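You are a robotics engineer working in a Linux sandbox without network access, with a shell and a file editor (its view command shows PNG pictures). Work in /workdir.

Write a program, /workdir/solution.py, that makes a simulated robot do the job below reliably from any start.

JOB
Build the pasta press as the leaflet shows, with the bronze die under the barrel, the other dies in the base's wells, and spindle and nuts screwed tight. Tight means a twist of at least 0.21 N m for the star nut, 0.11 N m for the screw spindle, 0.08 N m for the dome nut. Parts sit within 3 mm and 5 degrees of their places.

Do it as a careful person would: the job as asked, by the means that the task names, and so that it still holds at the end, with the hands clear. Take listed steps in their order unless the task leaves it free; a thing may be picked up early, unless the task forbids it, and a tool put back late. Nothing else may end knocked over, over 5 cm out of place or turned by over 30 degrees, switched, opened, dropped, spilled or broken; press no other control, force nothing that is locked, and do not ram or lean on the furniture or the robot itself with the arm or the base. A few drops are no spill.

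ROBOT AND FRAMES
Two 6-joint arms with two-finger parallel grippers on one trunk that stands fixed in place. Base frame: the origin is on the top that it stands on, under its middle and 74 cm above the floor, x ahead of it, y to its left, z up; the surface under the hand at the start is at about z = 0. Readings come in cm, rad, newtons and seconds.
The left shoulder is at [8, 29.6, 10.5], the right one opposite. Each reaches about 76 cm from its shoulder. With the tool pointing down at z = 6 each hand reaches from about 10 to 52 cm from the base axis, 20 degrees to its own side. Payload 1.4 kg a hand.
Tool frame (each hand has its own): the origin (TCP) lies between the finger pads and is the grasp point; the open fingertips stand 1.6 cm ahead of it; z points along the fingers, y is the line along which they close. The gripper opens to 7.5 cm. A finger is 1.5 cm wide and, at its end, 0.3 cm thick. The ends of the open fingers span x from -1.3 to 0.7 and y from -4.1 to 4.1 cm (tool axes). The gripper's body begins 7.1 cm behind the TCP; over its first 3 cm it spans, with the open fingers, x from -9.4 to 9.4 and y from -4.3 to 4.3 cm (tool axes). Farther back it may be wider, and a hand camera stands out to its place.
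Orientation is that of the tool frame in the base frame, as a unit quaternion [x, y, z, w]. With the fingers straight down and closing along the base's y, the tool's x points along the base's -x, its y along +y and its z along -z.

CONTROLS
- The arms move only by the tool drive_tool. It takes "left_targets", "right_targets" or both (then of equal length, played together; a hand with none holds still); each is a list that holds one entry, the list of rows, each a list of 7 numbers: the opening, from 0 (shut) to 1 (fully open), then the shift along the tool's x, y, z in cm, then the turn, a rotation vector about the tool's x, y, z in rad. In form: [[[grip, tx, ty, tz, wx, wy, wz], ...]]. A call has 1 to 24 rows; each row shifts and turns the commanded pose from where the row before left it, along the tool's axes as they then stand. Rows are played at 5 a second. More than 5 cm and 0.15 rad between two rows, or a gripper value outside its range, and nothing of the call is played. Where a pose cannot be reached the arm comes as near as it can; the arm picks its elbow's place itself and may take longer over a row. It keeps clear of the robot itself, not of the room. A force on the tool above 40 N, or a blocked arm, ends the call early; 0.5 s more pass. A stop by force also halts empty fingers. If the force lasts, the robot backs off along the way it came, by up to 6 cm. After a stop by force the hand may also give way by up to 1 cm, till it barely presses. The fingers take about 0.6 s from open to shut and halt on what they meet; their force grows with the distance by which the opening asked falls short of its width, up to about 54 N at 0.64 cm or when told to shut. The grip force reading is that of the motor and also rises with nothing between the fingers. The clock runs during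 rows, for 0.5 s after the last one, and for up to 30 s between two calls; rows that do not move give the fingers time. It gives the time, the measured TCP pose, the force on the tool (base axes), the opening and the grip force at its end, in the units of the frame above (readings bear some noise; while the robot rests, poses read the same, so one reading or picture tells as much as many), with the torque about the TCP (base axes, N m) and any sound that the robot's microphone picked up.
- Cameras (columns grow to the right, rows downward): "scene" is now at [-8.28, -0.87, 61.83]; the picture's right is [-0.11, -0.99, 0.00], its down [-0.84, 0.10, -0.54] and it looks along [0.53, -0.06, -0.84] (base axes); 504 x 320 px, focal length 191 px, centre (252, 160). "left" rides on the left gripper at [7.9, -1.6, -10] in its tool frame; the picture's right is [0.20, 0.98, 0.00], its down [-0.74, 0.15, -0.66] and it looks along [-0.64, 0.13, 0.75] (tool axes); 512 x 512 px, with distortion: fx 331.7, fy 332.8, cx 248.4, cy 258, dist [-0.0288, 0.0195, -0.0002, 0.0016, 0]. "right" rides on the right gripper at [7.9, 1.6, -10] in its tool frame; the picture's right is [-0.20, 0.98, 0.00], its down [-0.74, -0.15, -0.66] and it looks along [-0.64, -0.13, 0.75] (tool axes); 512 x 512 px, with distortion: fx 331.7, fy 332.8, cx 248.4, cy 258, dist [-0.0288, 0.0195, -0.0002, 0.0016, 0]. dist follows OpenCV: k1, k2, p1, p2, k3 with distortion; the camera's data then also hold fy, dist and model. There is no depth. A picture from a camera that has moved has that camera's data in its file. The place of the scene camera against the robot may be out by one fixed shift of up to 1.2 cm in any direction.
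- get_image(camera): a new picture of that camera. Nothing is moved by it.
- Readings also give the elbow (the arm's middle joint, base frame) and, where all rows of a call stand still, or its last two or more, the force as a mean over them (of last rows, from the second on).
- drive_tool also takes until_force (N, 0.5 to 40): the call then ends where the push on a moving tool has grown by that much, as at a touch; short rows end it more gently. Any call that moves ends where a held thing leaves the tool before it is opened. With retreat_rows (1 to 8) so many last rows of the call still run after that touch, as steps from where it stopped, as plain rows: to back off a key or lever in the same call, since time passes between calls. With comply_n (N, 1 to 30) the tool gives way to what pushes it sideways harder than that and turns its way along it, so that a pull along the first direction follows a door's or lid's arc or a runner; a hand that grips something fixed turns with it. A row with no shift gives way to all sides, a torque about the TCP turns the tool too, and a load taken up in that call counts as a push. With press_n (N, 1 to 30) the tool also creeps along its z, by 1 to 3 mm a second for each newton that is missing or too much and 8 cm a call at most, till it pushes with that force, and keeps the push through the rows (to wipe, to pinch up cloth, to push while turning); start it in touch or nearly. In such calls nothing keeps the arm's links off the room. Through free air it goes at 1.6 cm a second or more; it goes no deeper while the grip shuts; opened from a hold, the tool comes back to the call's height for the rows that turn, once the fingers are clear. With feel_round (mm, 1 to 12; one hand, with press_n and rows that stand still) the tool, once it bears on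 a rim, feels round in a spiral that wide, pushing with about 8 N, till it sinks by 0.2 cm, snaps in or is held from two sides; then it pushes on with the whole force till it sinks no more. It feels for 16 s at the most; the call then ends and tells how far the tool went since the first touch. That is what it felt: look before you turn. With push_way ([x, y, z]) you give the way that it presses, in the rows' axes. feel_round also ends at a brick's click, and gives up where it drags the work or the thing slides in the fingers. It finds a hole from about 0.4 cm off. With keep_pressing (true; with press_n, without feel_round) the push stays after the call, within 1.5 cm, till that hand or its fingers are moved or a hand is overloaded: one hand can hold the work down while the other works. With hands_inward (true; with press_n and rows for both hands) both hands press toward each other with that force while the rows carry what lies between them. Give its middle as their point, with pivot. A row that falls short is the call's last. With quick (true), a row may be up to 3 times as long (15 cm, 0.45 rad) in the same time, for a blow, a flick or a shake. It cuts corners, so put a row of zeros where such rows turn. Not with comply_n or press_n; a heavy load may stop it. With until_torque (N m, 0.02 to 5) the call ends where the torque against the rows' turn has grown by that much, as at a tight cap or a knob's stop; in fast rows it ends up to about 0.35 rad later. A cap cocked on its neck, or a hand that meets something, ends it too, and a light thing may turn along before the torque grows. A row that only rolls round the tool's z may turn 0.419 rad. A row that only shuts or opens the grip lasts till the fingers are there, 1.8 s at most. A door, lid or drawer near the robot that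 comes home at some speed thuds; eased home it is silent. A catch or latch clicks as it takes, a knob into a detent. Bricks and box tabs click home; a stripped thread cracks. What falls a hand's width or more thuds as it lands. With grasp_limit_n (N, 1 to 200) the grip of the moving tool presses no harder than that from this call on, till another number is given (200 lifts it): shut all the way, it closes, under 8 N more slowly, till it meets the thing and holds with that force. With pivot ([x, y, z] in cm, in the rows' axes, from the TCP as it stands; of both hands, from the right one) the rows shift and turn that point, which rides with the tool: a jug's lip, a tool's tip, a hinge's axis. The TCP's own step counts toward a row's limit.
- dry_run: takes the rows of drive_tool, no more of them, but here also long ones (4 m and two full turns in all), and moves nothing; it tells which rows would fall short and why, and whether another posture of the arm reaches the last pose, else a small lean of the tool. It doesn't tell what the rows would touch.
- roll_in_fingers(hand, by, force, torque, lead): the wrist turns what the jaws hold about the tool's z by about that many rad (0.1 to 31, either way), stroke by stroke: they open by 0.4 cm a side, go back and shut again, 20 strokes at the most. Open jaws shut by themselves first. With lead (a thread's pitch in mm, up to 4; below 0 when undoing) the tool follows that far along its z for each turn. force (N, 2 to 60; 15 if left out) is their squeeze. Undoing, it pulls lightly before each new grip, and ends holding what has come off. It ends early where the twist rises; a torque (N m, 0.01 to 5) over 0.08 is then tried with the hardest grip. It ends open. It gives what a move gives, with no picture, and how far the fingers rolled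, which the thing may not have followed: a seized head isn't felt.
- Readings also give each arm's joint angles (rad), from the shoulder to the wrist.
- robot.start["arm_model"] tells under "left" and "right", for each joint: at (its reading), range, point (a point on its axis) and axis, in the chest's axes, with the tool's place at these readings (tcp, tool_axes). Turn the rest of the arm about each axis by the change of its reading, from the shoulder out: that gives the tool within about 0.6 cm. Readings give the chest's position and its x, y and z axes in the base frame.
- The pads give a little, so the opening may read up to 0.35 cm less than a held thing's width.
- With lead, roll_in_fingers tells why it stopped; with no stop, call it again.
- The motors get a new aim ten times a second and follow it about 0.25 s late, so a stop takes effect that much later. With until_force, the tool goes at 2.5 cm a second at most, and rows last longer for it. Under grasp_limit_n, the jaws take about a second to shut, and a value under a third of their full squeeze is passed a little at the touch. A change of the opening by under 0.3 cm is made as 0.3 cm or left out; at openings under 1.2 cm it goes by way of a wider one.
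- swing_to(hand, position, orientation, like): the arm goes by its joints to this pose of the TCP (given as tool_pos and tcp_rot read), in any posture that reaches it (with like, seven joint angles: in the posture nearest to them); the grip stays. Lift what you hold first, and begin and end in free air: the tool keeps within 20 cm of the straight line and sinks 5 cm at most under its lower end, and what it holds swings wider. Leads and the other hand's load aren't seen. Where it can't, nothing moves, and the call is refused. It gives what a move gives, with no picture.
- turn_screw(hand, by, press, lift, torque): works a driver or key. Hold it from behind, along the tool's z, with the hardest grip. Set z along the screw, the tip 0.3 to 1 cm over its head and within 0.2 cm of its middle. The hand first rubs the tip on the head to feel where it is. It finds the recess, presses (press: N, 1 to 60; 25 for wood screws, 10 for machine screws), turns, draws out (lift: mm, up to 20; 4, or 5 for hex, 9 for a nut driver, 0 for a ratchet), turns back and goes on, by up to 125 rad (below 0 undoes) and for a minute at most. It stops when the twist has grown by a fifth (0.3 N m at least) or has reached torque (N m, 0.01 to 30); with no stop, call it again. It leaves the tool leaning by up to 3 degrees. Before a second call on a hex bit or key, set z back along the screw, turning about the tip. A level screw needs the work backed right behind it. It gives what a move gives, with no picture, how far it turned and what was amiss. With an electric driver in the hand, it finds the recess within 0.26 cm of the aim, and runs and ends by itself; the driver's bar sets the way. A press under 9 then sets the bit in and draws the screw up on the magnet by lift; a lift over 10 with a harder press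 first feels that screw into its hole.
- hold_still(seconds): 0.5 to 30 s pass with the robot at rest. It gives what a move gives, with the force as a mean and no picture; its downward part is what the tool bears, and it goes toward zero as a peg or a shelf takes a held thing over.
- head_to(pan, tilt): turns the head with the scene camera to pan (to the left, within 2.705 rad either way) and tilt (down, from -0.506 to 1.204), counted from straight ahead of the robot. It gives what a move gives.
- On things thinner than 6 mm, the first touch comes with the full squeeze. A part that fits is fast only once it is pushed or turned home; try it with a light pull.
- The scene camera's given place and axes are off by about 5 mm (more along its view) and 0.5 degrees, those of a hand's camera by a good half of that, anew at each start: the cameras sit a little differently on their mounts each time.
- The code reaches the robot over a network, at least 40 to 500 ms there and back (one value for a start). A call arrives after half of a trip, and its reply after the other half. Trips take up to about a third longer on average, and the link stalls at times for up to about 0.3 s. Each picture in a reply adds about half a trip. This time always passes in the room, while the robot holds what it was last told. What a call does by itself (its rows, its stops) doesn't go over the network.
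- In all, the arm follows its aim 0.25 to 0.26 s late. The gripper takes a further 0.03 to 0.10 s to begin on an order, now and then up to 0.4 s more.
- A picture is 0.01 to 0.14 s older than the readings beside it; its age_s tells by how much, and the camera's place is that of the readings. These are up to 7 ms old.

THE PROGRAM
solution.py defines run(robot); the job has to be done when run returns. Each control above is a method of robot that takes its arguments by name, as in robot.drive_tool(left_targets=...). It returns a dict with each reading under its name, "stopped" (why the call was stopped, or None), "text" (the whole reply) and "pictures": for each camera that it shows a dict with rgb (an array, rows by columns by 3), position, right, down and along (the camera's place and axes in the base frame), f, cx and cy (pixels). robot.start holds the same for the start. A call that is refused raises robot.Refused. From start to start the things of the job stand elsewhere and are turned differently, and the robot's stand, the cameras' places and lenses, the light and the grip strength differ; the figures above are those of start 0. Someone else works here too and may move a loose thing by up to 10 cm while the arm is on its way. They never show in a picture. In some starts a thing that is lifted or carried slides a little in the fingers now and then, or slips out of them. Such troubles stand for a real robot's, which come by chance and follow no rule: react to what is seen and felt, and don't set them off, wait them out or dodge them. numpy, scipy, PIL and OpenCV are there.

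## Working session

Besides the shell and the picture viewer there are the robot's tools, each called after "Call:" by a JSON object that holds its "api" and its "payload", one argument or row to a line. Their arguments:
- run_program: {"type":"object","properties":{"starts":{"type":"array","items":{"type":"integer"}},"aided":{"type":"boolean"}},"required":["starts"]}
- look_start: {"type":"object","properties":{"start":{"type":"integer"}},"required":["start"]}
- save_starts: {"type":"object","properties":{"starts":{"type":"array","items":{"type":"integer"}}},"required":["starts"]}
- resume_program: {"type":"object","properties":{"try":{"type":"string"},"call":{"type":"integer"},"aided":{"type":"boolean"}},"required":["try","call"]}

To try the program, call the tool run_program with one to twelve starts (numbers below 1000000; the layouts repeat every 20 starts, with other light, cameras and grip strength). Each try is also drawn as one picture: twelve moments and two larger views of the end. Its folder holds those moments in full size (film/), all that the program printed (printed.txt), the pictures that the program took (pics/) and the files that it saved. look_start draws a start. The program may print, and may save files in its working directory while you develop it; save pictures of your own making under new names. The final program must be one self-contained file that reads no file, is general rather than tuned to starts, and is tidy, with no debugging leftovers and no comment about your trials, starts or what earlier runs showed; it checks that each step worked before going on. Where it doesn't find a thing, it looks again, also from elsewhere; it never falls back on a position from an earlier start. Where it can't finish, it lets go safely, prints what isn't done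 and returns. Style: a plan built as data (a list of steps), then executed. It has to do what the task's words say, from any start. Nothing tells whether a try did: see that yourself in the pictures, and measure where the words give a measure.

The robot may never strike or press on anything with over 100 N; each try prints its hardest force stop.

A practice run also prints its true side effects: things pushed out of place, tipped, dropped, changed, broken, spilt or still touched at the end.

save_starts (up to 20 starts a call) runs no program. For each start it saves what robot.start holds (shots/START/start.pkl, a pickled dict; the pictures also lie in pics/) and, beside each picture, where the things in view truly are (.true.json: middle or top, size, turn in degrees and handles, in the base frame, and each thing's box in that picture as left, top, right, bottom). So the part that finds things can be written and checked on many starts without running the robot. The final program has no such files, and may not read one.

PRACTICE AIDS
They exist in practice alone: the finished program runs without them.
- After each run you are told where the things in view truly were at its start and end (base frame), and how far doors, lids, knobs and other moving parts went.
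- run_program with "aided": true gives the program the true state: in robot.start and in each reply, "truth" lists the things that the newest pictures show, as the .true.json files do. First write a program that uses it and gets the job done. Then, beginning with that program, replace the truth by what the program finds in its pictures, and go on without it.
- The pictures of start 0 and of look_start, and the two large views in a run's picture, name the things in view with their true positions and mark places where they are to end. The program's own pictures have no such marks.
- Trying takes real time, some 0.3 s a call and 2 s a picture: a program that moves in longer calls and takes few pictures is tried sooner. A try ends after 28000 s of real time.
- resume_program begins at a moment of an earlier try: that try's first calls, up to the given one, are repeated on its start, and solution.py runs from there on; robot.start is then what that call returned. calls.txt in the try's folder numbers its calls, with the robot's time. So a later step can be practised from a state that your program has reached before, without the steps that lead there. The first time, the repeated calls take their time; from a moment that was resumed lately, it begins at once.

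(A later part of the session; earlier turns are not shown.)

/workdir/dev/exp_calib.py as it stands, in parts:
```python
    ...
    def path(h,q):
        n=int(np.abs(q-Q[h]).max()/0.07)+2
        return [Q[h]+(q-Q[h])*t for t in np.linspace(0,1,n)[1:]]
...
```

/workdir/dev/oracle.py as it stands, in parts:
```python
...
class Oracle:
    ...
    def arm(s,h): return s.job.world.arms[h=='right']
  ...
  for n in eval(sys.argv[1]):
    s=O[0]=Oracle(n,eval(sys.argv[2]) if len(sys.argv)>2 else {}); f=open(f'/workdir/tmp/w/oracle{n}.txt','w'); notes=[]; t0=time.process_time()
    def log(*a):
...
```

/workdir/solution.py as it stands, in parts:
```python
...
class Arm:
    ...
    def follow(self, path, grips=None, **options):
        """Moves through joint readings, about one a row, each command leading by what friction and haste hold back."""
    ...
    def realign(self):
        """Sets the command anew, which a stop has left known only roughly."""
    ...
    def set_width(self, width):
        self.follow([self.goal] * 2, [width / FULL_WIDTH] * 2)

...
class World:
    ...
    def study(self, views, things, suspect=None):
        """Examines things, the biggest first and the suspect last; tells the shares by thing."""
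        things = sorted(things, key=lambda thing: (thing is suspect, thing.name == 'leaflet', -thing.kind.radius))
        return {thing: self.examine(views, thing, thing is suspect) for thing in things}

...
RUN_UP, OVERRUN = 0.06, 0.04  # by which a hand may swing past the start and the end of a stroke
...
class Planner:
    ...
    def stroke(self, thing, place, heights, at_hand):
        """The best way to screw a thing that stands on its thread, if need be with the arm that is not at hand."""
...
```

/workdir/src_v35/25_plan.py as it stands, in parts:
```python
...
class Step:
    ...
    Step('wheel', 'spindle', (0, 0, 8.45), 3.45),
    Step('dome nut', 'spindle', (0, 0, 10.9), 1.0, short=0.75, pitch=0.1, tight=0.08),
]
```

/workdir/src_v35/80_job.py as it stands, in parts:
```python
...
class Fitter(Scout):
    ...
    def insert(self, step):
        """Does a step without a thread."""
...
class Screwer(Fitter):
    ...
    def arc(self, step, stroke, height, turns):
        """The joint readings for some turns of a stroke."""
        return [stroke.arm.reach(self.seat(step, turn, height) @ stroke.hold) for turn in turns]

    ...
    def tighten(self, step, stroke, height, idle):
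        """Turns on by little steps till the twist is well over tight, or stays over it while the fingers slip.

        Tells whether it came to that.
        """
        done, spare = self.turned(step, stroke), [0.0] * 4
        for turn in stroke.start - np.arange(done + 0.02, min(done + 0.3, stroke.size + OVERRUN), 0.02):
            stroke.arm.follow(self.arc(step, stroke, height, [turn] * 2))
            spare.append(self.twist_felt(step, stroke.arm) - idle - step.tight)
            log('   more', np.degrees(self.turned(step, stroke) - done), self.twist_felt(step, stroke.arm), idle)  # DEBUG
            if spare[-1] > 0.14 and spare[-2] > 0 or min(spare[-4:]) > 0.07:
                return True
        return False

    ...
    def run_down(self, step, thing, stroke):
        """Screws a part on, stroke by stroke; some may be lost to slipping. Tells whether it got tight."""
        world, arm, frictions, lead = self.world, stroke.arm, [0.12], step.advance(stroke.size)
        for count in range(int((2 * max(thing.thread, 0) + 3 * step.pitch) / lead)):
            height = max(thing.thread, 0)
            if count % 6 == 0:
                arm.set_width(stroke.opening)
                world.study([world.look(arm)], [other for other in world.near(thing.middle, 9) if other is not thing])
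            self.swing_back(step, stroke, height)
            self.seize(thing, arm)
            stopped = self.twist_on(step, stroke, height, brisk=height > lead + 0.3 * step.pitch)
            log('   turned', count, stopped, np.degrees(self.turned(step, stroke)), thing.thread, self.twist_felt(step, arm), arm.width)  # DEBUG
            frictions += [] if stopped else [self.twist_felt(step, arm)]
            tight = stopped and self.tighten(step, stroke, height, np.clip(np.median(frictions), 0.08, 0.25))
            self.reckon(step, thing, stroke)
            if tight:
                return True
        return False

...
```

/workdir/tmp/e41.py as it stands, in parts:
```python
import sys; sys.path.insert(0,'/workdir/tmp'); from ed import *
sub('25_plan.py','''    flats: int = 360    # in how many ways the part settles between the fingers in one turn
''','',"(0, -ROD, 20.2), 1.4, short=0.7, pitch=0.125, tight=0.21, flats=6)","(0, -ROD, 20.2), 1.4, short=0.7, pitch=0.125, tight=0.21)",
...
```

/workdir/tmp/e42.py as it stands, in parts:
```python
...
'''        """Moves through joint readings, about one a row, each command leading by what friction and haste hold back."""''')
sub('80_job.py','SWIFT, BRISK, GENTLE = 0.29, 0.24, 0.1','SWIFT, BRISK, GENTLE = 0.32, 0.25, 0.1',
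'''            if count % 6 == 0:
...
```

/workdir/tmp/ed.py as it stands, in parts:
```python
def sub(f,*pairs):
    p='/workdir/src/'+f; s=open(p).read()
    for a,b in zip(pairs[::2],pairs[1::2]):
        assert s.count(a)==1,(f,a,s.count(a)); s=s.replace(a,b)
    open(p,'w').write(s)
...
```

```bash
cd /workdir; cat src/70_planner.py
```

```text
# ---------------------------------------------------------------- choosing grasps

# hold is the tool's pose in the thing's frame; turn is the thing's turn at the place where it goes,
# and swing is how far it can be screwed in from there.
Grasp = namedtuple('Grasp', 'cost arm tilt width hold turn swing')
# spot is the pose on the table by way of which the thing has to go, if any.
Plan = namedtuple('Plan', 'cost thing grasp spot')
# A stroke turns a thing clockwise, by size, from the turn start.
Stroke = namedtuple('Stroke', 'arm hold opening start size')
TURNING = (1.7, 1.3, 0.9)  # the room beside a thing for each finger, as the hand swings back round it
RUN_UP, OVERRUN = 0.06, 0.04  # by which a hand may swing past the start and the end of a stroke
AWKWARD = 3.5  # the cost of a grasp above which a way round is sought
TURNS = np.radians(np.arange(0, 360, 10))
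TABLE_TILTS = (30, 40, 47, 20, 10, 0, -10)  # for a thing that only moves about the table


def hold_for(kind, tilt, grip):
    height = kind.tips + 0.65 * np.cos(np.radians(tilt)) + 0.68 * np.sin(np.radians(tilt))
    return aim((grip.x, grip.y, height), grip.azimuth, tilt) @ inv(PAD)


def end_turns(kind):
    """The turns with which a kind of thing may be put at a place."""
    return (0, np.pi) if kind.fold == 2 else TURNS


def lift_for(thing):
    """How far above its grasp a hand first comes to a thing."""
    return 2.0 if thing.root.name == 'base' else max(5.0, thing.kind.height - thing.kind.tips + 1.5)


def opening(grip, room):
    return min(FULL_WIDTH, grip.width + 2 * room)


class Planner:
    """Finds the arm and the grasp by which a thing gets from where it is to a place."""

    def __init__(self, world):
        self.world = world
        self.chosen, self.failed = [], []  # each grasp as its thing, arm and tilt
        self.shyness = 0.0                 # of the arms' roots; it grows with each failure

    def blame(self):
        """Makes the grasp that was chosen last, and its arm, less welcome for that thing."""
        self.failed += self.chosen

    def strain(self, arm, tool, heights, width, obstacles, limit=np.inf):
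        """How awkward a tool pose is at these heights above it; infinite if it cannot be had."""
        readings = [arm.solve(shift(z=height) @ tool) for height in heights]
        least = min(leeway(q) for q in readings)
        if least < 0.06:
            return np.inf
        cost = np.exp(-least / 0.1) + 0.25 * (readings[0][4] - np.pi / 2) ** 2 + 0.05 * readings[0][5] ** 2
        crowding = 0.0
        for q in readings:
            if cost + crowding >= limit:
                return np.inf
            body = arm.body(q, width, loaded=False)
            gaps = body.gaps(obstacles)
            if gaps.min() < 0.03 or body.elbow_room < 0.5:
                return np.inf
            guard = guard_room(arm.side, q, width, arm.partner.rest, np.sign(readings[0] - readings[-1]))
            if guard < -0.3:
                return np.inf
            crowding = max(crowding, 1.2 * np.exp(-gaps[1:] / 0.45).sum() + 3 * np.exp((self.shyness - guard) / 0.45))
        return cost + crowding

    def best_turn(self, arm, place, hold, turns, heights, width, obstacles):
        """The least strain of a hold over some turns of a place about its own axis, and that turn."""
        best = (np.inf, 0.0)
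        for turn in turns:
            tool = place @ upright(yaw=turn) @ hold
            best = min(best, (self.strain(arm, tool, heights, width, obstacles, best[0]), turn))
        return best

    def swing(self, arm, place, hold, heights, width, obstacles):
        """The widest range of turns through which a hold can screw a thing: its start and its size."""
        turns = np.radians(np.arange(0, 360, 6))
        free = [self.strain(arm, place @ upright(yaw=turn) @ hold, heights, width, obstacles, 2.4) < 2.4
                for turn in turns]
        runs = [(np.roll(free, -k - 1)[::-1].tolist() + [False]).index(False) for k in range(len(turns))]
        return turns[np.argmax(runs)] - RUN_UP, (max(runs) - 1) * turns[1] - RUN_UP - OVERRUN

    def stroke(self, thing, place, heights, at_hand):
        """The best way to screw a thing that stands on its thread, if need be with the arm that is not at hand."""
        kind, obstacles, strokes = thing.kind, self.world.obstacles([thing]), []
        for arm in self.world.arms:
            for tilt in (40, 50, 60, 30, 70):
                hold = hold_for(kind, tilt, kind.grips[0])
                for width in (opening(kind.grips[0], room) for room in TURNING):
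                    strokes.append(Stroke(arm, hold, width, *self.swing(arm, place, hold, heights, width, obstacles)))
        best = max(strokes, key=lambda stroke: min(stroke.size, 2.1) + 0.25 * (stroke.arm is at_hand) + 0.12 * stroke.opening)
        if best.size < 0.3:
            raise Trouble(f'no hand can turn the {thing.name}')
        return best

    def direct(self, thing, source, place, heights, screwed=False):
        """The best grasp that takes a thing at source and lowers it to place from these heights, or None."""
        kind, obstacles = thing.kind, self.world.obstacles([thing])
        turns = TURNS[::len(TURNS) // kind.fold] if kind.fold else TURNS
        best, size = Grasp(np.inf, *[None] * 6), 0.0
        tilts, grips = (TABLE_TILTS, kind.grips + kind.spare) if place[2, 3] < 0.5 else (kind.tilts, kind.grips)
        off_table = shift(z=max(0.15 - kind.tips - source[2, 3], 0))
        for rank, tilt in enumerate(tilts):
            for arm in self.world.arms:
                for grip in grips:
                    hold = off_table @ hold_for(kind, tilt, grip)
                    cost = 0.12 * rank + 0.1 * abs(grip.y) * (grip in kind.spare)
                    cost += sum(0.3 + 0.3 * (failed[2] == tilt) for failed in self.failed if failed[:2] == (thing, arm))
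                    if cost < best.cost:
                        strain, taken = self.best_turn(arm, source, hold, turns, (0, lift_for(thing)),
                                                       opening(grip, 0.8), obstacles)
                        cost += strain
                    if cost >= best.cost:
                        continue
                    if screwed:
                        put, size = self.swing(arm, place, hold, heights, opening(grip, 0.4), obstacles)
                        cost += 1.5 / size if size > 0.6 else np.inf
                    else:
                        strain, put = self.best_turn(arm, place, hold, end_turns(kind), heights,
                                                     opening(grip, 0.4), obstacles)
                        cost += strain
                    if cost < best.cost:
                        best = Grasp(cost, arm, tilt, grip.width, upright(yaw=taken) @ hold, put - taken, size)
        return best if best.arm else None

    def free_spots(self, thing):
        """Poses on the table, round about the press, at which a thing has room; the best first."""
        base, obstacles, kind = self.world.the('base').pose, self.world.obstacles([thing]), thing.kind
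        yaws = TURNS[:18:3] if kind.fold == 2 else [0.0]
        outline = np.vstack([kind.skin[kind.skin[:, 2] < 1], ORIGIN]) + [0, 0, 0.5]
        spots = [upright(*apply(base, (x, y, 0))[:2], yaw=yaw)
                 for x in range(-24, 13, 4) for y in range(-42, 43, 4) for yaw in yaws]
        room = np.array([obstacles.gaps(np.insert(apply(spot, outline), 3, 0, 1)).min() for spot in spots])
        worth = np.minimum(room, 7) - 0.3 * norm(np.array(spots)[:, :2, 3] - [24, 0])
        return [spots[k] for k in np.argsort(-worth) if room[k] > 1.5][:20 * len(yaws)]

    def staged(self, thing, place, heights, screwed):
        """A plan that puts a thing down where another grasp can take it on to place."""
        best, spots = Plan(np.inf, thing, None, None), self.free_spots(thing)
        for rank, spot in enumerate(spots):
            second = self.direct(thing, spot, place, heights, screwed)
            first = second and second.cost < best.cost and self.direct(thing, thing.pose, spot, (0, 5))
            if first and first.cost + second.cost < best.cost:
                best = Plan(first.cost + second.cost, thing, first, spot)
            if best.cost < 2.5 + 7 * rank / len(spots):
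                break
        return best

    def choose(self, step, things, place):
        """The best plan that brings one of these things to the place of a step."""
        if not things:
            raise Trouble(f'the {step.part} is missing')
        self.shyness = 0.4 * sum(failed[0] in things for failed in self.failed)
        grasps = [self.direct(thing, thing.pose, place, step.heights, step.pitch > 0) for thing in things]
        plans = [Plan(grasp.cost if grasp else np.inf, thing, grasp, None) for thing, grasp in zip(things, grasps)]
        if min(plan.cost for plan in plans) > AWKWARD:
            plans += [self.staged(thing, place, step.heights, step.pitch > 0) for thing in things
                      if thing.kind.stands and thing.root.name != 'base']
        best = min(plans, key=lambda plan: plan.cost + (plan.spot is not None))
        if not best.grasp:
            raise Trouble(f'no hand can bring the {step.part} to its place')
        self.chosen = [(best.thing, best.grasp.arm, best.grasp.tilt)]
        return best

    def spot_for(self, grasp):
        """A pose on the table to which a hand can bring what it holds."""
        arm, thing, obstacles = grasp.arm, grasp.arm.load, self.world.obstacles()
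        for spot in self.free_spots(thing):
            strain, turn = self.best_turn(arm, spot, inv(thing.relative), end_turns(thing.kind), (0.6, 3),
                                          opening(grasp, 0.4), obstacles)
            if strain < 2.4:
                return spot @ upright(yaw=turn)
        raise Trouble(f'no place to put the {thing.name} down')
```

```bash
cd /workdir; python3 - <<'E'
import sys
sys.path.insert(0,'/workdir/tmp')
from ed import *
sub('25_plan.py', "Step('dome nut', 'spindle', (0, 0, 10.9), 1.0, short=0.75,", "Step('dome nut', 'spindle', (0, 0, 11.0), 0.9, short=0.63,")
sub('80_job.py', """        for turn in stroke.start - np.arange(done + 0.02, min(done + 0.3, stroke.size + OVERRUN), 0.02):
            stroke.arm.follow(self.arc(step, stroke, height, [turn] * 2))
""", """        for turn in np.arange(done + 0.02, min(done + 0.6, stroke.size + OVERRUN), 0.02):
            if turn > done + 0.3 and max(spare[-2:]) < 0:
                break
            stroke.arm.follow(self.arc(step, stroke, height, [stroke.start - turn] * 2))
""")
sub('80_job.py', """            if count % 6 == 0:
                arm.set_width(stroke.opening)
                world.study(""", """            if arm.adrift or count % 6 == 0:
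                arm.set_width(stroke.opening)
            if arm.adrift:
                arm.realign()
            if count % 6 == 0:
                world.study(""")
E
python3 build.py; (python3 dev/oracle.py "[3]" > tmp/or3.txt 2>&1 &) ; (python3 dev/oracle.py "[17]" > tmp/or17.txt 2>&1 &) ; cp solution.py tmp/solution_record_v35.py; python3 build.py final; wc solution.py; sed -n 1,620p solution.py
```

```text
  2337  14609 115393 solution.py
"""Builds the pasta press of the leaflet with two arms and their cameras.

Every part is a model of simple solids whose edges are fitted to the pictures.
One Kalman filter holds the places of the parts and the errors of arms and
cameras. PLAN lists the leaflet's steps; Job carries them out and checks each.
Lengths are in cm and angles in rad, save where a name or text says degrees.
"""
from collections import namedtuple
from contextlib import suppress
from dataclasses import dataclass
from functools import cached_property
from itertools import islice, permutations

import cv2
import numpy as np
from scipy.sparse.csgraph import dijkstra
from scipy.spatial import ConvexHull
from scipy.spatial.distance import cdist
from scipy.spatial.transform import Rotation


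class Trouble(Exception):
    """Something did not go as it should."""


class Blocked(Trouble):
    """There is no free way for an arm."""


class Halted(Trouble):
    """The robot ended a move early."""




# ---------------------------------------------------------------- poses

def rx(angle):
    c, s = np.cos(angle), np.sin(angle)
    return np.array([[1, 0, 0], [0, c, -s], [0, s, c]])


def ry(angle):
    c, s = np.cos(angle), np.sin(angle)
    return np.array([[c, 0, s], [0, 1, 0], [-s, 0, c]])


def rz(angle):
    c, s = np.cos(angle), np.sin(angle)
    return np.array([[c, -s, 0], [s, c, 0], [0, 0, 1]])


def pose(rotation, point):
    T = np.eye(4)
    T[:3, :3], T[:3, 3] = rotation, point
    return T


def shift(x=0.0, y=0.0, z=0.0):
    return pose(np.eye(3), (x, y, z))


def upright(x=0.0, y=0.0, z=0.0, yaw=0.0):
    return pose(rz(yaw), (x, y, z))


def yaw_of(T):
    return np.arctan2(T[1, 0] - T[0, 1], T[0, 0] + T[1, 1])


def inv(T):
    return pose(T[:3, :3].T, -T[:3, :3].T @ T[:3, 3])


def apply(T, points):
    return np.asarray(points) @ T[:3, :3].T + T[:3, 3]


def norm(vectors):
    return np.sqrt(np.einsum('...i,...i', vectors, vectors))


def skew(vectors):
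    """The matrices that take the cross product with these vectors."""
    return np.cross(np.eye(3), np.asarray(vectors)[..., None, :])


def nudge(T, move, pivot):
    """T after a shift and a turn about pivot, both along the world's axes."""
    turn = Rotation.from_rotvec(move[3:]).as_matrix()
    return pose(turn @ T[:3, :3], turn @ (T[:3, 3] - pivot) + pivot + move[:3])


def twist(T):
    """The shift and the rotation vector of a pose."""
    return np.concatenate([T[:3, 3], Rotation.from_matrix(T[:3, :3]).as_rotvec()])


def lever(T, point):
    """Turns a small move along the axes of T into the move of a point that rides with T."""
    J = np.kron(np.eye(2), T[:3, :3])
    J[:3, 3:] = -skew(point - T[:3, 3]) @ T[:3, :3]
    return J


DOWN = np.diag([-1.0, 1.0, -1.0])


def aim(point, azimuth, tilt):
    """A tool pose whose fingers close on the level and lean forward from straight down (degrees)."""
    return pose(rz(np.radians(azimuth)) @ ry(-np.radians(tilt)) @ DOWN, point)


# ---------------------------------------------------------------- solids

# Upright solids. A box has half-sides a and b; the round forms have an outer
# radius a and an inner radius b. A mark is only a circle drawn on a top face.
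Solid = namedtuple('Solid', 'form x y a b z0 z1')


def box(a, b, z0, z1, x=0.0, y=0.0):
    return Solid('box', x, y, a, b, z0, z1)


def tube(radius, z0, z1, bore=0.0, x=0.0, y=0.0, form='tube'):
    return Solid(form, x, y, radius, bore, z0, z1)


def mark(radius, z, x=0.0, y=0.0):
    return Solid('mark', x, y, radius, 0.0, z, z)


def distance(solid, points):
    """Signed distance of points from a solid."""
    x, y, z = points[..., 0] - solid.x, points[..., 1] - solid.y, points[..., 2]
    if solid.form == 'box':
        x, y = np.abs(x) - solid.a, np.abs(y) - solid.b
        side = np.hypot(np.maximum(x, 0), np.maximum(y, 0)) + np.minimum(np.maximum(x, y), 0)
    else:
        r = np.hypot(x, y)
        side = np.maximum(r - solid.a, solid.b - r) if solid.b else r - solid.a
    end = np.maximum(solid.z0 - z, z - solid.z1)
    return np.hypot(np.maximum(side, 0), np.maximum(end, 0)) + np.minimum(np.maximum(side, end), 0)


class Obstacles:
    """Many upright solids, each given with a pose, whose distances are reckoned at one go."""

    def __init__(self, placed):
        rows = []
        for T, s in placed:
            x, y, z = apply(T, [s.x, s.y, 0])
            sides = (s.a, s.b, 0, -np.inf) if s.form == 'box' else (0, 0, s.a, s.b or -np.inf)
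            rows.append((x, y, np.cos(yaw_of(T)), np.sin(yaw_of(T)), *sides, z + s.z0, z + s.z1))
        self.table = np.array(rows, np.float32).T[:, :, None]

    def gaps(self, balls, which=slice(None)):
        """The distance of each solid (rows) from each ball (columns: x, y, z and radius)."""
        x, y, cos, sin, a, b, radius, bore, z0, z1 = self.table[:, which]
        u, v, z, margin = balls.T.astype(np.float32)
        u, v = np.abs(cos * (u - x) + sin * (v - y)) - a, np.abs(cos * (v - y) - sin * (u - x)) - b
        out = np.sqrt(np.maximum(u, 0) ** 2 + np.maximum(v, 0) ** 2)
        side = np.maximum(out - radius + np.minimum(np.maximum(u, v), 0), bore - out)
        end = np.maximum(z0 - z, z - z1)
        inside = np.minimum(np.maximum(side, end), 0)
        return np.sqrt(np.maximum(side, 0) ** 2 + np.maximum(end, 0) ** 2) + inside - margin


def hides(solid, points, eye, shrink=0.02):
    """Which points a solid hides from an eye."""
    way = eye - points
    way[np.abs(way) < 1e-9] = 1e-9
    start = points - [solid.x, solid.y, 0]

    def slab(axis, low, high):
        s, t = (low - start[:, axis]) / way[:, axis], (high - start[:, axis]) / way[:, axis]
        return np.minimum(s, t), np.maximum(s, t)

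    def cylinder(radius):
        a, b = (way[:, :2] ** 2).sum(1), (start[:, :2] * way[:, :2]).sum(1)
        root = np.sqrt(np.maximum(b * b - a * ((start[:, :2] ** 2).sum(1) - radius ** 2), 0))
        return (-b - root) / a, (-b + root) / a

    a, b = solid.a - shrink, solid.b - shrink
    enter, leave = slab(2, solid.z0 + shrink, solid.z1 - shrink)
    for s, t in [(0, 1)] + ([slab(0, -a, a), slab(1, -b, b)] if solid.form == 'box' else [cylinder(a)]):
        enter, leave = np.maximum(enter, s), np.minimum(leave, t)
    if solid.form == 'box' or not solid.b:
        return enter < leave
    s, t = cylinder(solid.b + shrink)
    return (enter < leave) & ((s > enter) | (t < leave))


def lattice(corners, step):
    """Points over the faces of a block, given by its corners as a 2 x 2 x 2 x 3 array."""
    counts = [int(np.ceil(norm(np.diff(corners, axis=k)).max() / step)) + 1 for k in range(3)]
    grid = np.stack(np.meshgrid(*[np.linspace(0, 1, n) for n in counts]), -1).reshape(-1, 3)
    grid = grid[((grid == 0) | (grid == 1)).any(1)]
    weights = np.stack([1 - grid, grid], 2)
    return np.einsum('ni,nj,nk,ijkc->nc', weights[:, 0], weights[:, 1], weights[:, 2], corners)


def ring(count):
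    """Unit vectors evenly round the z axis."""
    angles = np.arange(count) * 2 * np.pi / count
    return np.column_stack([np.cos(angles), np.sin(angles), 0 * angles])


def skin(shape):
    """Points about a centimetre apart over the sides of a shape."""
    points = []
    for s in shape:
        if s.form == 'box':
            corners = [[[[s.x + a, s.y + b, z] for a in (-s.a, s.a)] for b in (-s.b, s.b)] for z in (s.z0, s.z1)]
            points.append(lattice(np.array(corners), 1.5))
        elif s.form != 'mark':
            for z in np.linspace(s.z0, s.z1, 2 + int((s.z1 - s.z0) / 1.5)):
                points.append(ring(4 + int(4 * s.a)) * s.a + [s.x, s.y, z])
    return np.concatenate(points)


# ---------------------------------------------------------------- the parts

# The width between the fingers, their place on the thing, and the tool's azimuth in degrees.
Grip = namedtuple('Grip', 'width x y azimuth', defaults=(0.0, 0.0, 0.0))


@dataclass(frozen=True, eq=False)
class Kind:
    """A kind of thing. Its frame lies in the middle of its underside."""
    shape: tuple
    fold: int = 0       # how often it repeats in a full turn; 0 if it is round
    colour: str = ''
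    grips: tuple = ()
    tips: float = 0.0   # height of the fingertips over its underside, when it is held
    tilts: tuple = ()   # of the tool, in degrees, the best first
    spare: tuple = ()   # grips that serve only to move it about the table
    lines: tuple = ()   # what shows of it, where its shape only keeps room for it
    stands: bool = True  # on the bare table

    @cached_property
    def core(self):
        """Points at which its colour is read."""
        if self.lines:
            return np.concatenate([np.linspace(a, b, 8)[1:-1] for a, b in np.linspace(SHEET[:2], SHEET[:1:-1], 7)[1:-1]])
        s = self.shape[0]
        size = [0.75 * s.a, 0.75 * s.b, 0] if s.form == 'box' else (s.a + s.b) / 2 if s.b else 0.7 * s.a
        return ring(12) * size + [s.x, s.y, 0.3 * s.z0 + 0.7 * s.z1]

    @cached_property
    def skin(self):
        return skin(self.shape)

    @cached_property
    def height(self):
        return max(s.z1 for s in self.shape)

    @cached_property
    def size(self):
        return round(np.hypot(self.radius, self.height / 2))

    @cached_property
    def radius(self):
        return max(np.hypot(abs(s.x) + s.a, abs(s.y) + s.b) if s.form == 'box' else np.hypot(s.x, s.y) + s.a
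                   for s in self.shape)


BOTH = (1, -1)
ROD = 6.2
WELL_X, WELL_Y = -7.4, 3.6
DIE = (tube(2.39, 0, 1.23), tube(2.25, 0.5, 1.38))
SHEET = ((0, 21, 0), (0, -21, 0), (15.2, -21, 25.8), (15.2, 21, 25.8))  # the corners of the leaning leaflet

# The square root of the light that a colour gives back, against that of the table.
TINTS = {'red': (0.77, 0.24, 0.17), 'brass': (0.7, 0.55, 0.22), 'bronze': (0.78, 0.5, 0.19), 'steel': (0.83, 0.75, 0.65),
         'white': (1.17, 1.18, 1.18), 'black': (0.27, 0.26, 0.26), 'wood': (0.84, 0.68, 0.49), 'paper': (1.0, 1.0, 1.0)}


def ears(height):
    """The two rounded ends that go over the rods."""
    return tuple(solid for s in BOTH for solid in (tube(1.5, 0, height, y=s * ROD), mark(0.46, height, y=s * ROD)))


KINDS = {
    # The base's frame lies between its rods, with x toward its back.
    'base': Kind((box(7.62, 8.35, 0.35, 1.78, x=-3.0),)
                 + tuple(tube(0.39, 1.78, 21.4, y=s * ROD) for s in BOTH)
                 + tuple(tube(2.86, 1.78, 2.2, 2.48, WELL_X, s * WELL_Y) for s in BOTH), 1, 'red'),
    # The rack's frame lies in the middle of its row of pillars.
    'rack': Kind((box(5.7, 10.75, 0.05, 0.8, x=-3.5), tube(1.5, 0.8, 3.8, x=-6.5, y=-5.5),
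                  box(1.75, 0.5, 0.8, 1.6, -6.2, 8.25), box(1.75, 0.5, 0.8, 1.6, -6.2, 2.75)), 1, 'wood'),
    'white die': Kind(DIE, 0, 'white', (Grip(4.8),), 0.4, (20, 30, 10, 40, 0)),
    'steel die': Kind(DIE, 0, 'steel', (Grip(4.8),), 0.4, (20, 30, 10, 40, 0)),
    'bronze die': Kind(DIE, 0, 'bronze', (Grip(4.8),), 0.6, (30, 40, 20, 45, 10, 0)),
    'short pillar': Kind((tube(1.0, 0, 5.5, 0.46),), 0, 'steel', (Grip(2.0),), 3.8, (62, 60, 58, 35, 20, 5)),
    'long pillar': Kind((tube(1.0, 0, 9.5, 0.46),), 0, 'steel', (Grip(2.0),), 5.2, (55, 60, 50, 40, 30)),
    # The plate is pinched by the wall of its ring, so that the hand stays in front of the rods.
    'die plate': Kind((tube(3.56, 0, 1.38, 2.45), tube(2.5, 0, 0.85, 1.98))
                      + tuple(box(1.5, 1.6, 0, 1.38, y=s * 4.6) for s in BOTH) + ears(1.38),
                      2, 'red', tuple(Grip(1.56, -2.78 * np.sin(np.radians(a)), s * 2.78 * np.cos(np.radians(a)), s * a)
                                      for a in (40, 48) for s in BOTH), 0.25, (45, 40, 47, 30, 15, 0)),
    'barrel': Kind((tube(2.85, 0, 6.2, 2.53),), 0, 'brass', (Grip(5.7),), 3.2, (45, 50, 55, 35, 20)),
    'piston': Kind((tube(2.41, 0, 1.9), tube(0.9, 1.9, 4.97)), 0, 'white', (Grip(1.7),), 3.5, (30, 35, 25, 40)),
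    'crosshead': Kind((box(1.5, ROD, 0, 1.6), tube(2.0, 0, 1.6), tube(1.48, 1.6, 2.1, 0.79)) + ears(1.6),
                      2, 'red', tuple(Grip(3.9, azimuth=a) for a in (90, 78, 102)), 0.35, (42, 47, 35, 20, 10, 0),
                      tuple(Grip(3.0, 0, y, 90) for y in (-3.5, 3.5, -5.2, 5.2))),
    'washer': Kind((tube(1.15, 0, 0.4, 0.46),), 0, 'brass', (Grip(2.4),), -0.35, (35, 40, 30, 45)),
    'star nut': Kind((tube(1.33, 0.69, 2.0, 0.43), tube(0.89, 0, 0.69))
                     + tuple(tube(0.56, 0.69, 2.0, x=x, y=y) for y, x, _ in 1.16 * ring(6)),
                     6, 'black', (Grip(2.9, azimuth=30),), 0.55, (35, 40, 30, 45, 20, 10, 0)),
    'spindle': Kind((tube(1.6, 5.55, 8.4), tube(0.42, 0, 0.4), tube(0.58, 0.4, 5.55), tube(0.48, 8.4, 10.65),
                     tube(0.3, 10.65, 11.9)), 0, 'steel', (Grip(3.2),), 5.7, (50, 55, 45, 60), stands=False),
    'wheel': Kind((tube(4.5, 0, 0.95, 3.48, form='torus'), tube(1.2, 0, 2.4, 0.5)),
                  0, 'black', (Grip(2.4),), 1.1, (47, 44, 50, 35, 20, 10)),
    'dome nut': Kind((tube(1.26, 0, 1.1), tube(1.15, 1.1, 2.05, form='dome')),
                     0, 'brass', (Grip(2.5),), 0.25, (45, 42, 35, 20, 10)),
    'leaflet': Kind(tuple(box(8.5 - 0.95 * k, 21, 3.25 * k, 3.25 * (k + 1), x=8 + 0.95 * k) for k in range(8)), 1, 'paper',
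                    lines=tuple(Solid('line', *p, *q) for p, q in zip(SHEET, SHEET[1:] + SHEET[:1]))),
}

ON_TABLE = ('leaflet', 'rack', 'base', 'die plate', 'crosshead', 'wheel', 'barrel', 'piston',
            'white die', 'steel die', 'bronze die', 'star nut', 'star nut', 'dome nut')
# What stands on the rack: kind and place.
RACK = (('long pillar', 0, 8.25, 0.8), ('short pillar', 0, 2.75, 0.8),
        ('long pillar', 0, -2.75, 0.8), ('short pillar', 0, -8.25, 0.8),
        ('washer', -6.2, 8.25, 1.6), ('washer', -6.2, 2.75, 1.6), ('spindle', -6.5, -5.5, 0.8))

# The robot's own fixed parts: the camera's mast, which leans back, and the feet of the arms.
MAST = (tube(5, 0, 4), tube(2.8, 0, 10), tube(2.6, 10, 19, x=-1.6), tube(3.2, 19, 28, x=-4.5), tube(6, 28, 55, x=-8))
STAND = MAST[:4] + tuple(solid for s in BOTH for solid in (
    box(3.7, 10.1, 0, 0.6, 6, s * 30), box(3.7, 3.7, 0, 7, 6, s * 30), tube(4.8, 7, 14, x=6, y=s * 30)))
# The robot keeps the hands off the mast, and out of these boxes round an arm's foot, shoulder and upper arm.
GUARDS = (box(3.5, 10.1, 0, 6.5), box(3.1, 5.35, 6, 11, x=-0.3), box(3.3, 3.3, -3.3, 29))
FEET = tuple(GUARDS[0]._replace(x=6, y=s * 30) for s in BOTH)
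SOLE = box(2.0, 15, 0, 5.5)  # a hand's camera needs this much room at the ends of a foot


# ---------------------------------------------------------------- the leaflet

@dataclass(frozen=True)
class Step:
    part: str
    onto: str           # the thing in whose frame the seat is given
    seat: tuple
    entry: float        # how far above its seat the part meets what guides it
    short: float = 0.0  # how far above its seat it is let go, or its thread takes
    pitch: float = 0.0  # of that thread
    tight: float = 0.0  # the twist that it is to have, N m
    draw: float = 0.0   # how far the hand holds back on the way down, as a long bore that is pushed ahead wedges

    @property
    def heights(self):
        """Heights above the seat at which the hand has to be free."""
        return np.linspace(self.short, self.entry + 1.5, 2 + int(self.entry / 3))

    @property
    def end(self):
        """The height to which the part is lowered. It is pressed on, unless it is to drop the last bit."""
        return self.short - 0.25 if self.pitch or not self.short else self.short

    def advance(self, turn):
        """How far down its thread a turn brings the part."""
        return self.pitch * turn / (2 * np.pi)


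PLAN = [
    Step('white die', 'base', (WELL_X, WELL_Y, 1.8), 0.4, short=0.25),
    Step('steel die', 'base', (WELL_X, -WELL_Y, 1.8), 0.4, short=0.25),
    Step('short pillar', 'base', (0, -ROD, 1.8), 19.8, draw=0.35),
    Step('short pillar', 'base', (0, ROD, 1.8), 19.8, draw=0.35),
    Step('die plate', 'base', (0, 0, 7.3), 14.3),
    Step('bronze die', 'die plate', (0, 0, 0.85), 0.55, short=0.2),
    Step('barrel', 'base', (0, 0, 8.7), 0.85, short=0.2),
    Step('piston', 'barrel', (0, 0, 0.85), 5.35, short=0.4),
    Step('long pillar', 'base', (0, -ROD, 8.7), 12.9, draw=0.35),
    Step('long pillar', 'base', (0, ROD, 8.7), 12.9, draw=0.35),
    Step('crosshead', 'base', (0, 0, 18.2), 3.4),
    Step('washer', 'base', (0, -ROD, 19.8), 1.8, short=0.6),
    Step('washer', 'base', (0, ROD, 19.8), 1.8, short=0.6),
    Step('star nut', 'base', (0, -ROD, 20.2), 1.4, short=0.7, pitch=0.125, tight=0.21),
    Step('star nut', 'base', (0, ROD, 20.2), 1.4, short=0.7, pitch=0.125, tight=0.21),
    Step('spindle', 'crosshead', (0, 0, -3.35), 5.45, short=1.08, pitch=0.175, tight=0.11),
    Step('wheel', 'spindle', (0, 0, 8.45), 3.45),
    Step('dome nut', 'spindle', (0, 0, 11.0), 0.9, short=0.63, pitch=0.1, tight=0.08),
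]


# ---------------------------------------------------------------- fitting edges to pictures

LINEAR = ((np.arange(256) / 255) ** 2.2).astype(np.float32)


def camera_pose(picture):
    axes = np.column_stack([picture['right'], picture['down'], picture['along']])
    return pose(Rotation.from_matrix(axes).as_matrix(), picture['position'])


class View:
    """A picture, and the frame of the camera that took it."""

    def __init__(self, picture, camera):
        self.camera, self.pose = camera, camera.pose
        self.rgb = np.asarray(picture['rgb'], np.uint8)
        self.light = cv2.GaussianBlur(LINEAR[self.rgb], (0, 0), 0.7)
        self.focal = np.array([picture['f'], picture.get('fy', picture['f'])])
        self.centre = np.array([picture['cx'], picture['cy']]) - 0.5
        self.distortion = np.array(picture.get('dist', np.zeros(5)))
        self._map_edges()

    def _map_edges(self):
        """Thin edges as doubled-angle vectors, blurred to three widths."""
        smooth = cv2.GaussianBlur(self.rgb.astype(np.float32), (0, 0), 1.0)
        gx, gy = cv2.Sobel(smooth, -1, 1, 0, scale=1 / 8), cv2.Sobel(smooth, -1, 0, 1, scale=1 / 8)
        a, b = (gx * gx - gy * gy).sum(2), 2 * (gx * gy).sum(2)
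        size, angle = np.sqrt(np.hypot(a, b)), np.arctan2(b, a)
        v, u = np.indices(size.shape, np.float32)
        du, dv = np.cos(angle / 2), np.sin(angle / 2)
        ridge = np.all([size >= cv2.remap(size, u + s * du, v + s * dv, cv2.INTER_LINEAR) for s in BOTH], 0)
        self.grain = 2.0 * float(np.median(size)) + 1.5
        weight = ridge * size ** 2 / (size ** 2 + self.grain ** 2)
        vectors = np.dstack([weight * np.cos(angle), weight * np.sin(angle)]).astype(np.float32)
        self.maps = {blur: cv2.GaussianBlur(vectors, (0, 0), blur) * (2.5 * blur) for blur in (1, 2, 4)}

    @property
    def eye(self):
        return self.pose[:3, 3]

    def project(self, points):
        local = apply(inv(self.pose), points)
        depth = np.maximum(local[..., 2], 0.5)
        x, y = np.clip(local[..., 0] / depth, -3, 3), np.clip(local[..., 1] / depth, -3, 3)
        k1, k2, p1, p2, _ = self.distortion
        r2 = x * x + y * y
        grow = 1 + k1 * r2 + k2 * r2 * r2
        bent = np.stack([x * grow + 2 * p1 * x * y + p2 * (r2 + 2 * x * x),
                         y * grow + 2 * p2 * x * y + p1 * (r2 + 2 * y * y)], -1)
        return np.where(local[..., 2:] > 0.5, bent * self.focal + self.centre, -999)

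    def covers(self, pixels):
        return ((pixels > 3) & (pixels < np.array(self.rgb.shape[1::-1]) - 4)).all(-1)

    def read(self, image, pixels):
        """The values of one of this view's images at pixels; zero outside it."""
        u, v = np.moveaxis(np.clip(pixels + 0.5, 0, np.array(image.shape[1::-1]) - 1).astype(int), -1, 0)
        return image[v, u] * self.covers(pixels)[..., None]

    def tints(self, points):
        """The square root of the light at those of the points that lie in the picture."""
        pixels = self.project(points)
        return np.sqrt(self.read(self.light, pixels[self.covers(pixels)]) + 1e-4)

    def flow(self, points, pivot):
        """How the points' pixels move (n x 2 x 6) under a small shift and turn about pivot."""
        local = apply(inv(self.pose), points)
        J = np.zeros((len(points), 2, 3))
        J[:, 0, 0], J[:, 1, 1] = self.focal[:, None] / local[:, 2]
        J[:, :, 2] = -local[:, :2] * self.focal / local[:, 2:] ** 2
        J = J @ self.pose[:3, :3].T
        return np.concatenate([J, -J @ skew(points - pivot)], 2)

    def crossings(self, pixels, normals, reach):
        """Offsets and weights of the edges that cross each normal.

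        Edges are placed in linear light, where the lens's blur does not shift them.
        """
        offsets = np.arange(-reach - 0.5, reach + 0.75, 0.5)
        along = normals[:, None, ::-1] * [-1, 1]
        profile = 0
        for side in (-1.5, 0, 1.5):
            at = (pixels[:, None] + offsets[:, None] * normals[:, None] + side * along).astype(np.float32)
            profile = profile + cv2.remap(self.light, at, None, cv2.INTER_CUBIC, borderMode=cv2.BORDER_REPLICATE) / 3
        change = norm(profile[:, 2:] - profile[:, :-2])
        a, b, c = change[:, :-2], change[:, 1:-1], change[:, 2:]
        peak = (b > a) & (b >= c)
        contrast = 116 * b / (profile[:, 2:-2].mean(2).clip(0) + 0.01) ** 0.55
        weight = peak * contrast ** 2 / (contrast ** 2 + self.grain ** 2)
        weight *= 0.35 + 0.65 * contrast / (contrast.max(1, keepdims=True) + 1e-6)
        return offsets[2:-2] + 0.25 * peak * (a - c) / np.minimum(a - 2 * b + c, -1e-9), weight


def outline(shape, eye, step):
    """Points and tangents, about step apart, on those edges of a shape that an eye sees."""
    found = []  # points, tangents, and the ways in which the points must border on air

    def circle(s, radius, z, outward, up):
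        n = ring(int(np.clip(2 * np.pi * radius / step, 10, 72)))
        found.append((n * radius + [s.x, s.y, z], np.cross([0, 0, 1], n), n * outward + [0, 0, up]))

    def line(p, q, air):
        way = np.subtract(q, p)
        count = int(np.clip(norm(way) / step, 1, 50))
        found.append((p + (np.arange(count)[:, None] + 0.5) / count * way,
                      np.tile(way / norm(way), (count, 1)), np.tile(air, (count, 1))))

    for s in shape:
        if s.form == 'line':
            line(s[1:4], s[4:7], [0, 0, 0])
        elif s.form == 'box':
            for k in BOTH:
                for z, up in ((s.z0, 1), (s.z1, -1)):
                    line([s.x - s.a, s.y + k * s.b, z], [s.x + s.a, s.y + k * s.b, z], [0, k, up])
                    line([s.x + k * s.a, s.y - s.b, z], [s.x + k * s.a, s.y + s.b, z], [k, 0, up])
                for m in BOTH:
                    line([s.x + k * s.a, s.y + m * s.b, s.z0], [s.x + k * s.a, s.y + m * s.b, s.z1], [k, m, 0])
        elif s.form == 'tube':
            for z, up in ((s.z0, 1), (s.z1, -1)):
                circle(s, s.a, z, 1, up)
                if s.b:
                    circle(s, s.b, z, -1, up)
            x, y = eye[:2] - [s.x, s.y]
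            for k in BOTH:
                n = rz(np.arctan2(y, x) + k * np.arccos(min(1, s.a / np.hypot(x, y))))[:, 0]
                line(n * s.a + [s.x, s.y, s.z0], n * s.a + [s.x, s.y, s.z1], n)
        elif s.form == 'mark':
            circle(s, s.a, s.z1, 0, 1)
        elif s.form == 'torus':
            n = ring(int(np.clip(2 * np.pi * s.a / step, 16, 60)))
            core, along = n * (s.a + s.b) / 2 + [s.x, s.y, (s.z0 + s.z1) / 2], np.cross([0, 0, 1], n)
            side = np.cross(along, eye - core)
            side /= norm(side)[:, None]
            found.extend((core + k * side * (s.a - s.b) / 2, along, k * side) for k in BOTH)
        elif s.form == 'dome':
            middle = np.array([s.x, s.y, s.z1 - s.a])
            u = np.cross(eye - middle, [0, 0, 1])
            v = np.cross(u, eye - middle)
            u, v = u / norm(u), v / norm(v)
            angle = np.linspace(0.3, np.pi - 0.3, 16)[:, None]
            n = np.cos(angle) * u + np.sin(angle) * v
            found.append((middle + s.a * n, np.cos(angle) * v - np.sin(angle) * u, n))
    points, tangents, air = (np.concatenate(column) for column in zip(*found))
    keep = np.ones(len(points), bool)
    for s in shape:
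        if s.form in ('box', 'tube'):
            keep &= (distance(s, points + 0.04 * air) >= 0) & ~hides(s, points, eye)
    return points[keep], tangents[keep]


Fit = namedtuple('Fit', 'z information share count')
NO_FIT = Fit(None, None, 0.0, 0)


def pooled(fits):
    """The share and the number of the edge points in several fits."""
    count = sum(fit.count for fit in fits)
    return sum(fit.share * fit.count for fit in fits) / max(count, 1), count


class Match:
    """The fit of a shape to a view. The shape may move from pose T by spread @ z about pivot,
    with z a priori standard normal; hidden(points) tells what other things cover."""

    def __init__(self, view, shape, T, spread, pivot, hidden):
        self.view, self.shape, self.T, self.spread, self.pivot, self.hidden = view, shape, T, spread, pivot, hidden

    def edges(self, z):
        """Points, pixels and pixel normals of the visible edges."""
        view, T = self.view, nudge(self.T, self.spread @ z, self.pivot)
        range_ = norm(view.eye - self.pivot)
        points, tangents = outline(self.shape, apply(inv(T), view.eye), 4 * range_ / view.focal[0])
        points = apply(T, points)
        pixels = view.project(points)
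        along = view.project(points + 0.01 * tangents @ T[:3, :3].T) - pixels
        keep = view.covers(pixels) & (norm(along) > 0.002 * view.focal[0] / range_)
        if keep.any():
            keep[keep] = ~self.hidden(points[keep])
        return points[keep], pixels[keep], along[keep, ::-1] * [-1, 1] / norm(along[keep])[:, None]

    def search(self):
        """A few good values of z, by random trials that narrow down."""
        size = self.spread.shape[1]
        points, pixels, normals = self.edges(np.zeros(size))
        if len(points) < 8:
            return []
        random = np.random.default_rng(1)
        some = random.permutation(len(points))[:160]
        flow = self.view.flow(points[some], self.pivot) @ self.spread
        values, axes = np.linalg.eigh(np.einsum('nik,nil->kl', flow, flow) / len(some))
        widths = np.sqrt(np.maximum(values, 1e-9))
        if widths.max() < 1.3:
            return [np.zeros(size)]
        pixels, flow = pixels[some].astype(np.float32), flow.reshape(-1, size).astype(np.float32)
        nx, ny = normals[some].T.astype(np.float32)
        doubled = np.column_stack([nx * nx - ny * ny, 2 * nx * ny])
        trials = 1.3 * random.standard_normal((int(np.clip(12 * np.prod(np.maximum(widths / 4, 1)), 200, 9000)), size))
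        trials[0] = 0
        for blur, keep, jitter in ((4, 30, 4), (4, 24, 3), (2, 16, 2), (2, 12, 1.5), (1, 8, 1), (1, 6, 0.6), (1, 3, 0)):
            at = pixels + (trials.astype(np.float32) @ flow.T).reshape(len(trials), -1, 2)
            agreement = (cv2.remap(self.view.maps[blur], at, None, cv2.INTER_LINEAR) * doubled).sum(2)
            order = np.argsort(0.004 * (trials ** 2).sum(1) - np.minimum(agreement, 0.8).mean(1))
            moves, best = trials @ axes * widths, []
            while len(order) and len(best) < keep:
                best.append(order[0])
                order = order[norm(moves[order] - moves[order[0]]) > 1.5 * blur + 1]
            trials = trials[best]
            if jitter:
                steps = random.standard_normal((len(best), 24, size)) * np.minimum(jitter / widths, 0.6) @ axes.T
                steps[:, 0] = 0
                trials = (trials[:, None] + steps).reshape(-1, size)
        return list(trials)

    def refine(self, z, rounds=((1.6, 1.2, 1.0), (1.0, 0.8, 0.7), (0.7, 0.7, 0.7))):
        """The fit to a fraction of a pixel, with the share of the edge points that met an edge."""
        for widths in rounds:
            points, pixels, normals = self.edges(z)
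            if len(points) < 8:
                return NO_FIT
            flow = self.view.flow(points, self.pivot + self.spread[:3] @ z)
            J = np.einsum('ni,nij->nj', normals, flow) @ self.spread
            offsets, weights = self.view.crossings(pixels, normals, 4)
            step = np.zeros(len(z))
            for width in widths:
                votes = weights * np.exp(-0.5 * ((offsets - (J @ step)[:, None]) / width) ** 2)
                total = votes.sum(1)
                trust = total / (total + 0.15) / 1.2 ** 2
                information = (J.T * trust) @ J + np.eye(len(z))
                step = np.linalg.solve(information, J.T @ (trust * (votes * offsets).sum(1) / (total + 1e-9)) - z)
            z = z + step
        return Fit(z, information, float(np.minimum(total / 0.6, 1).mean()), len(points))

    def best(self):
```

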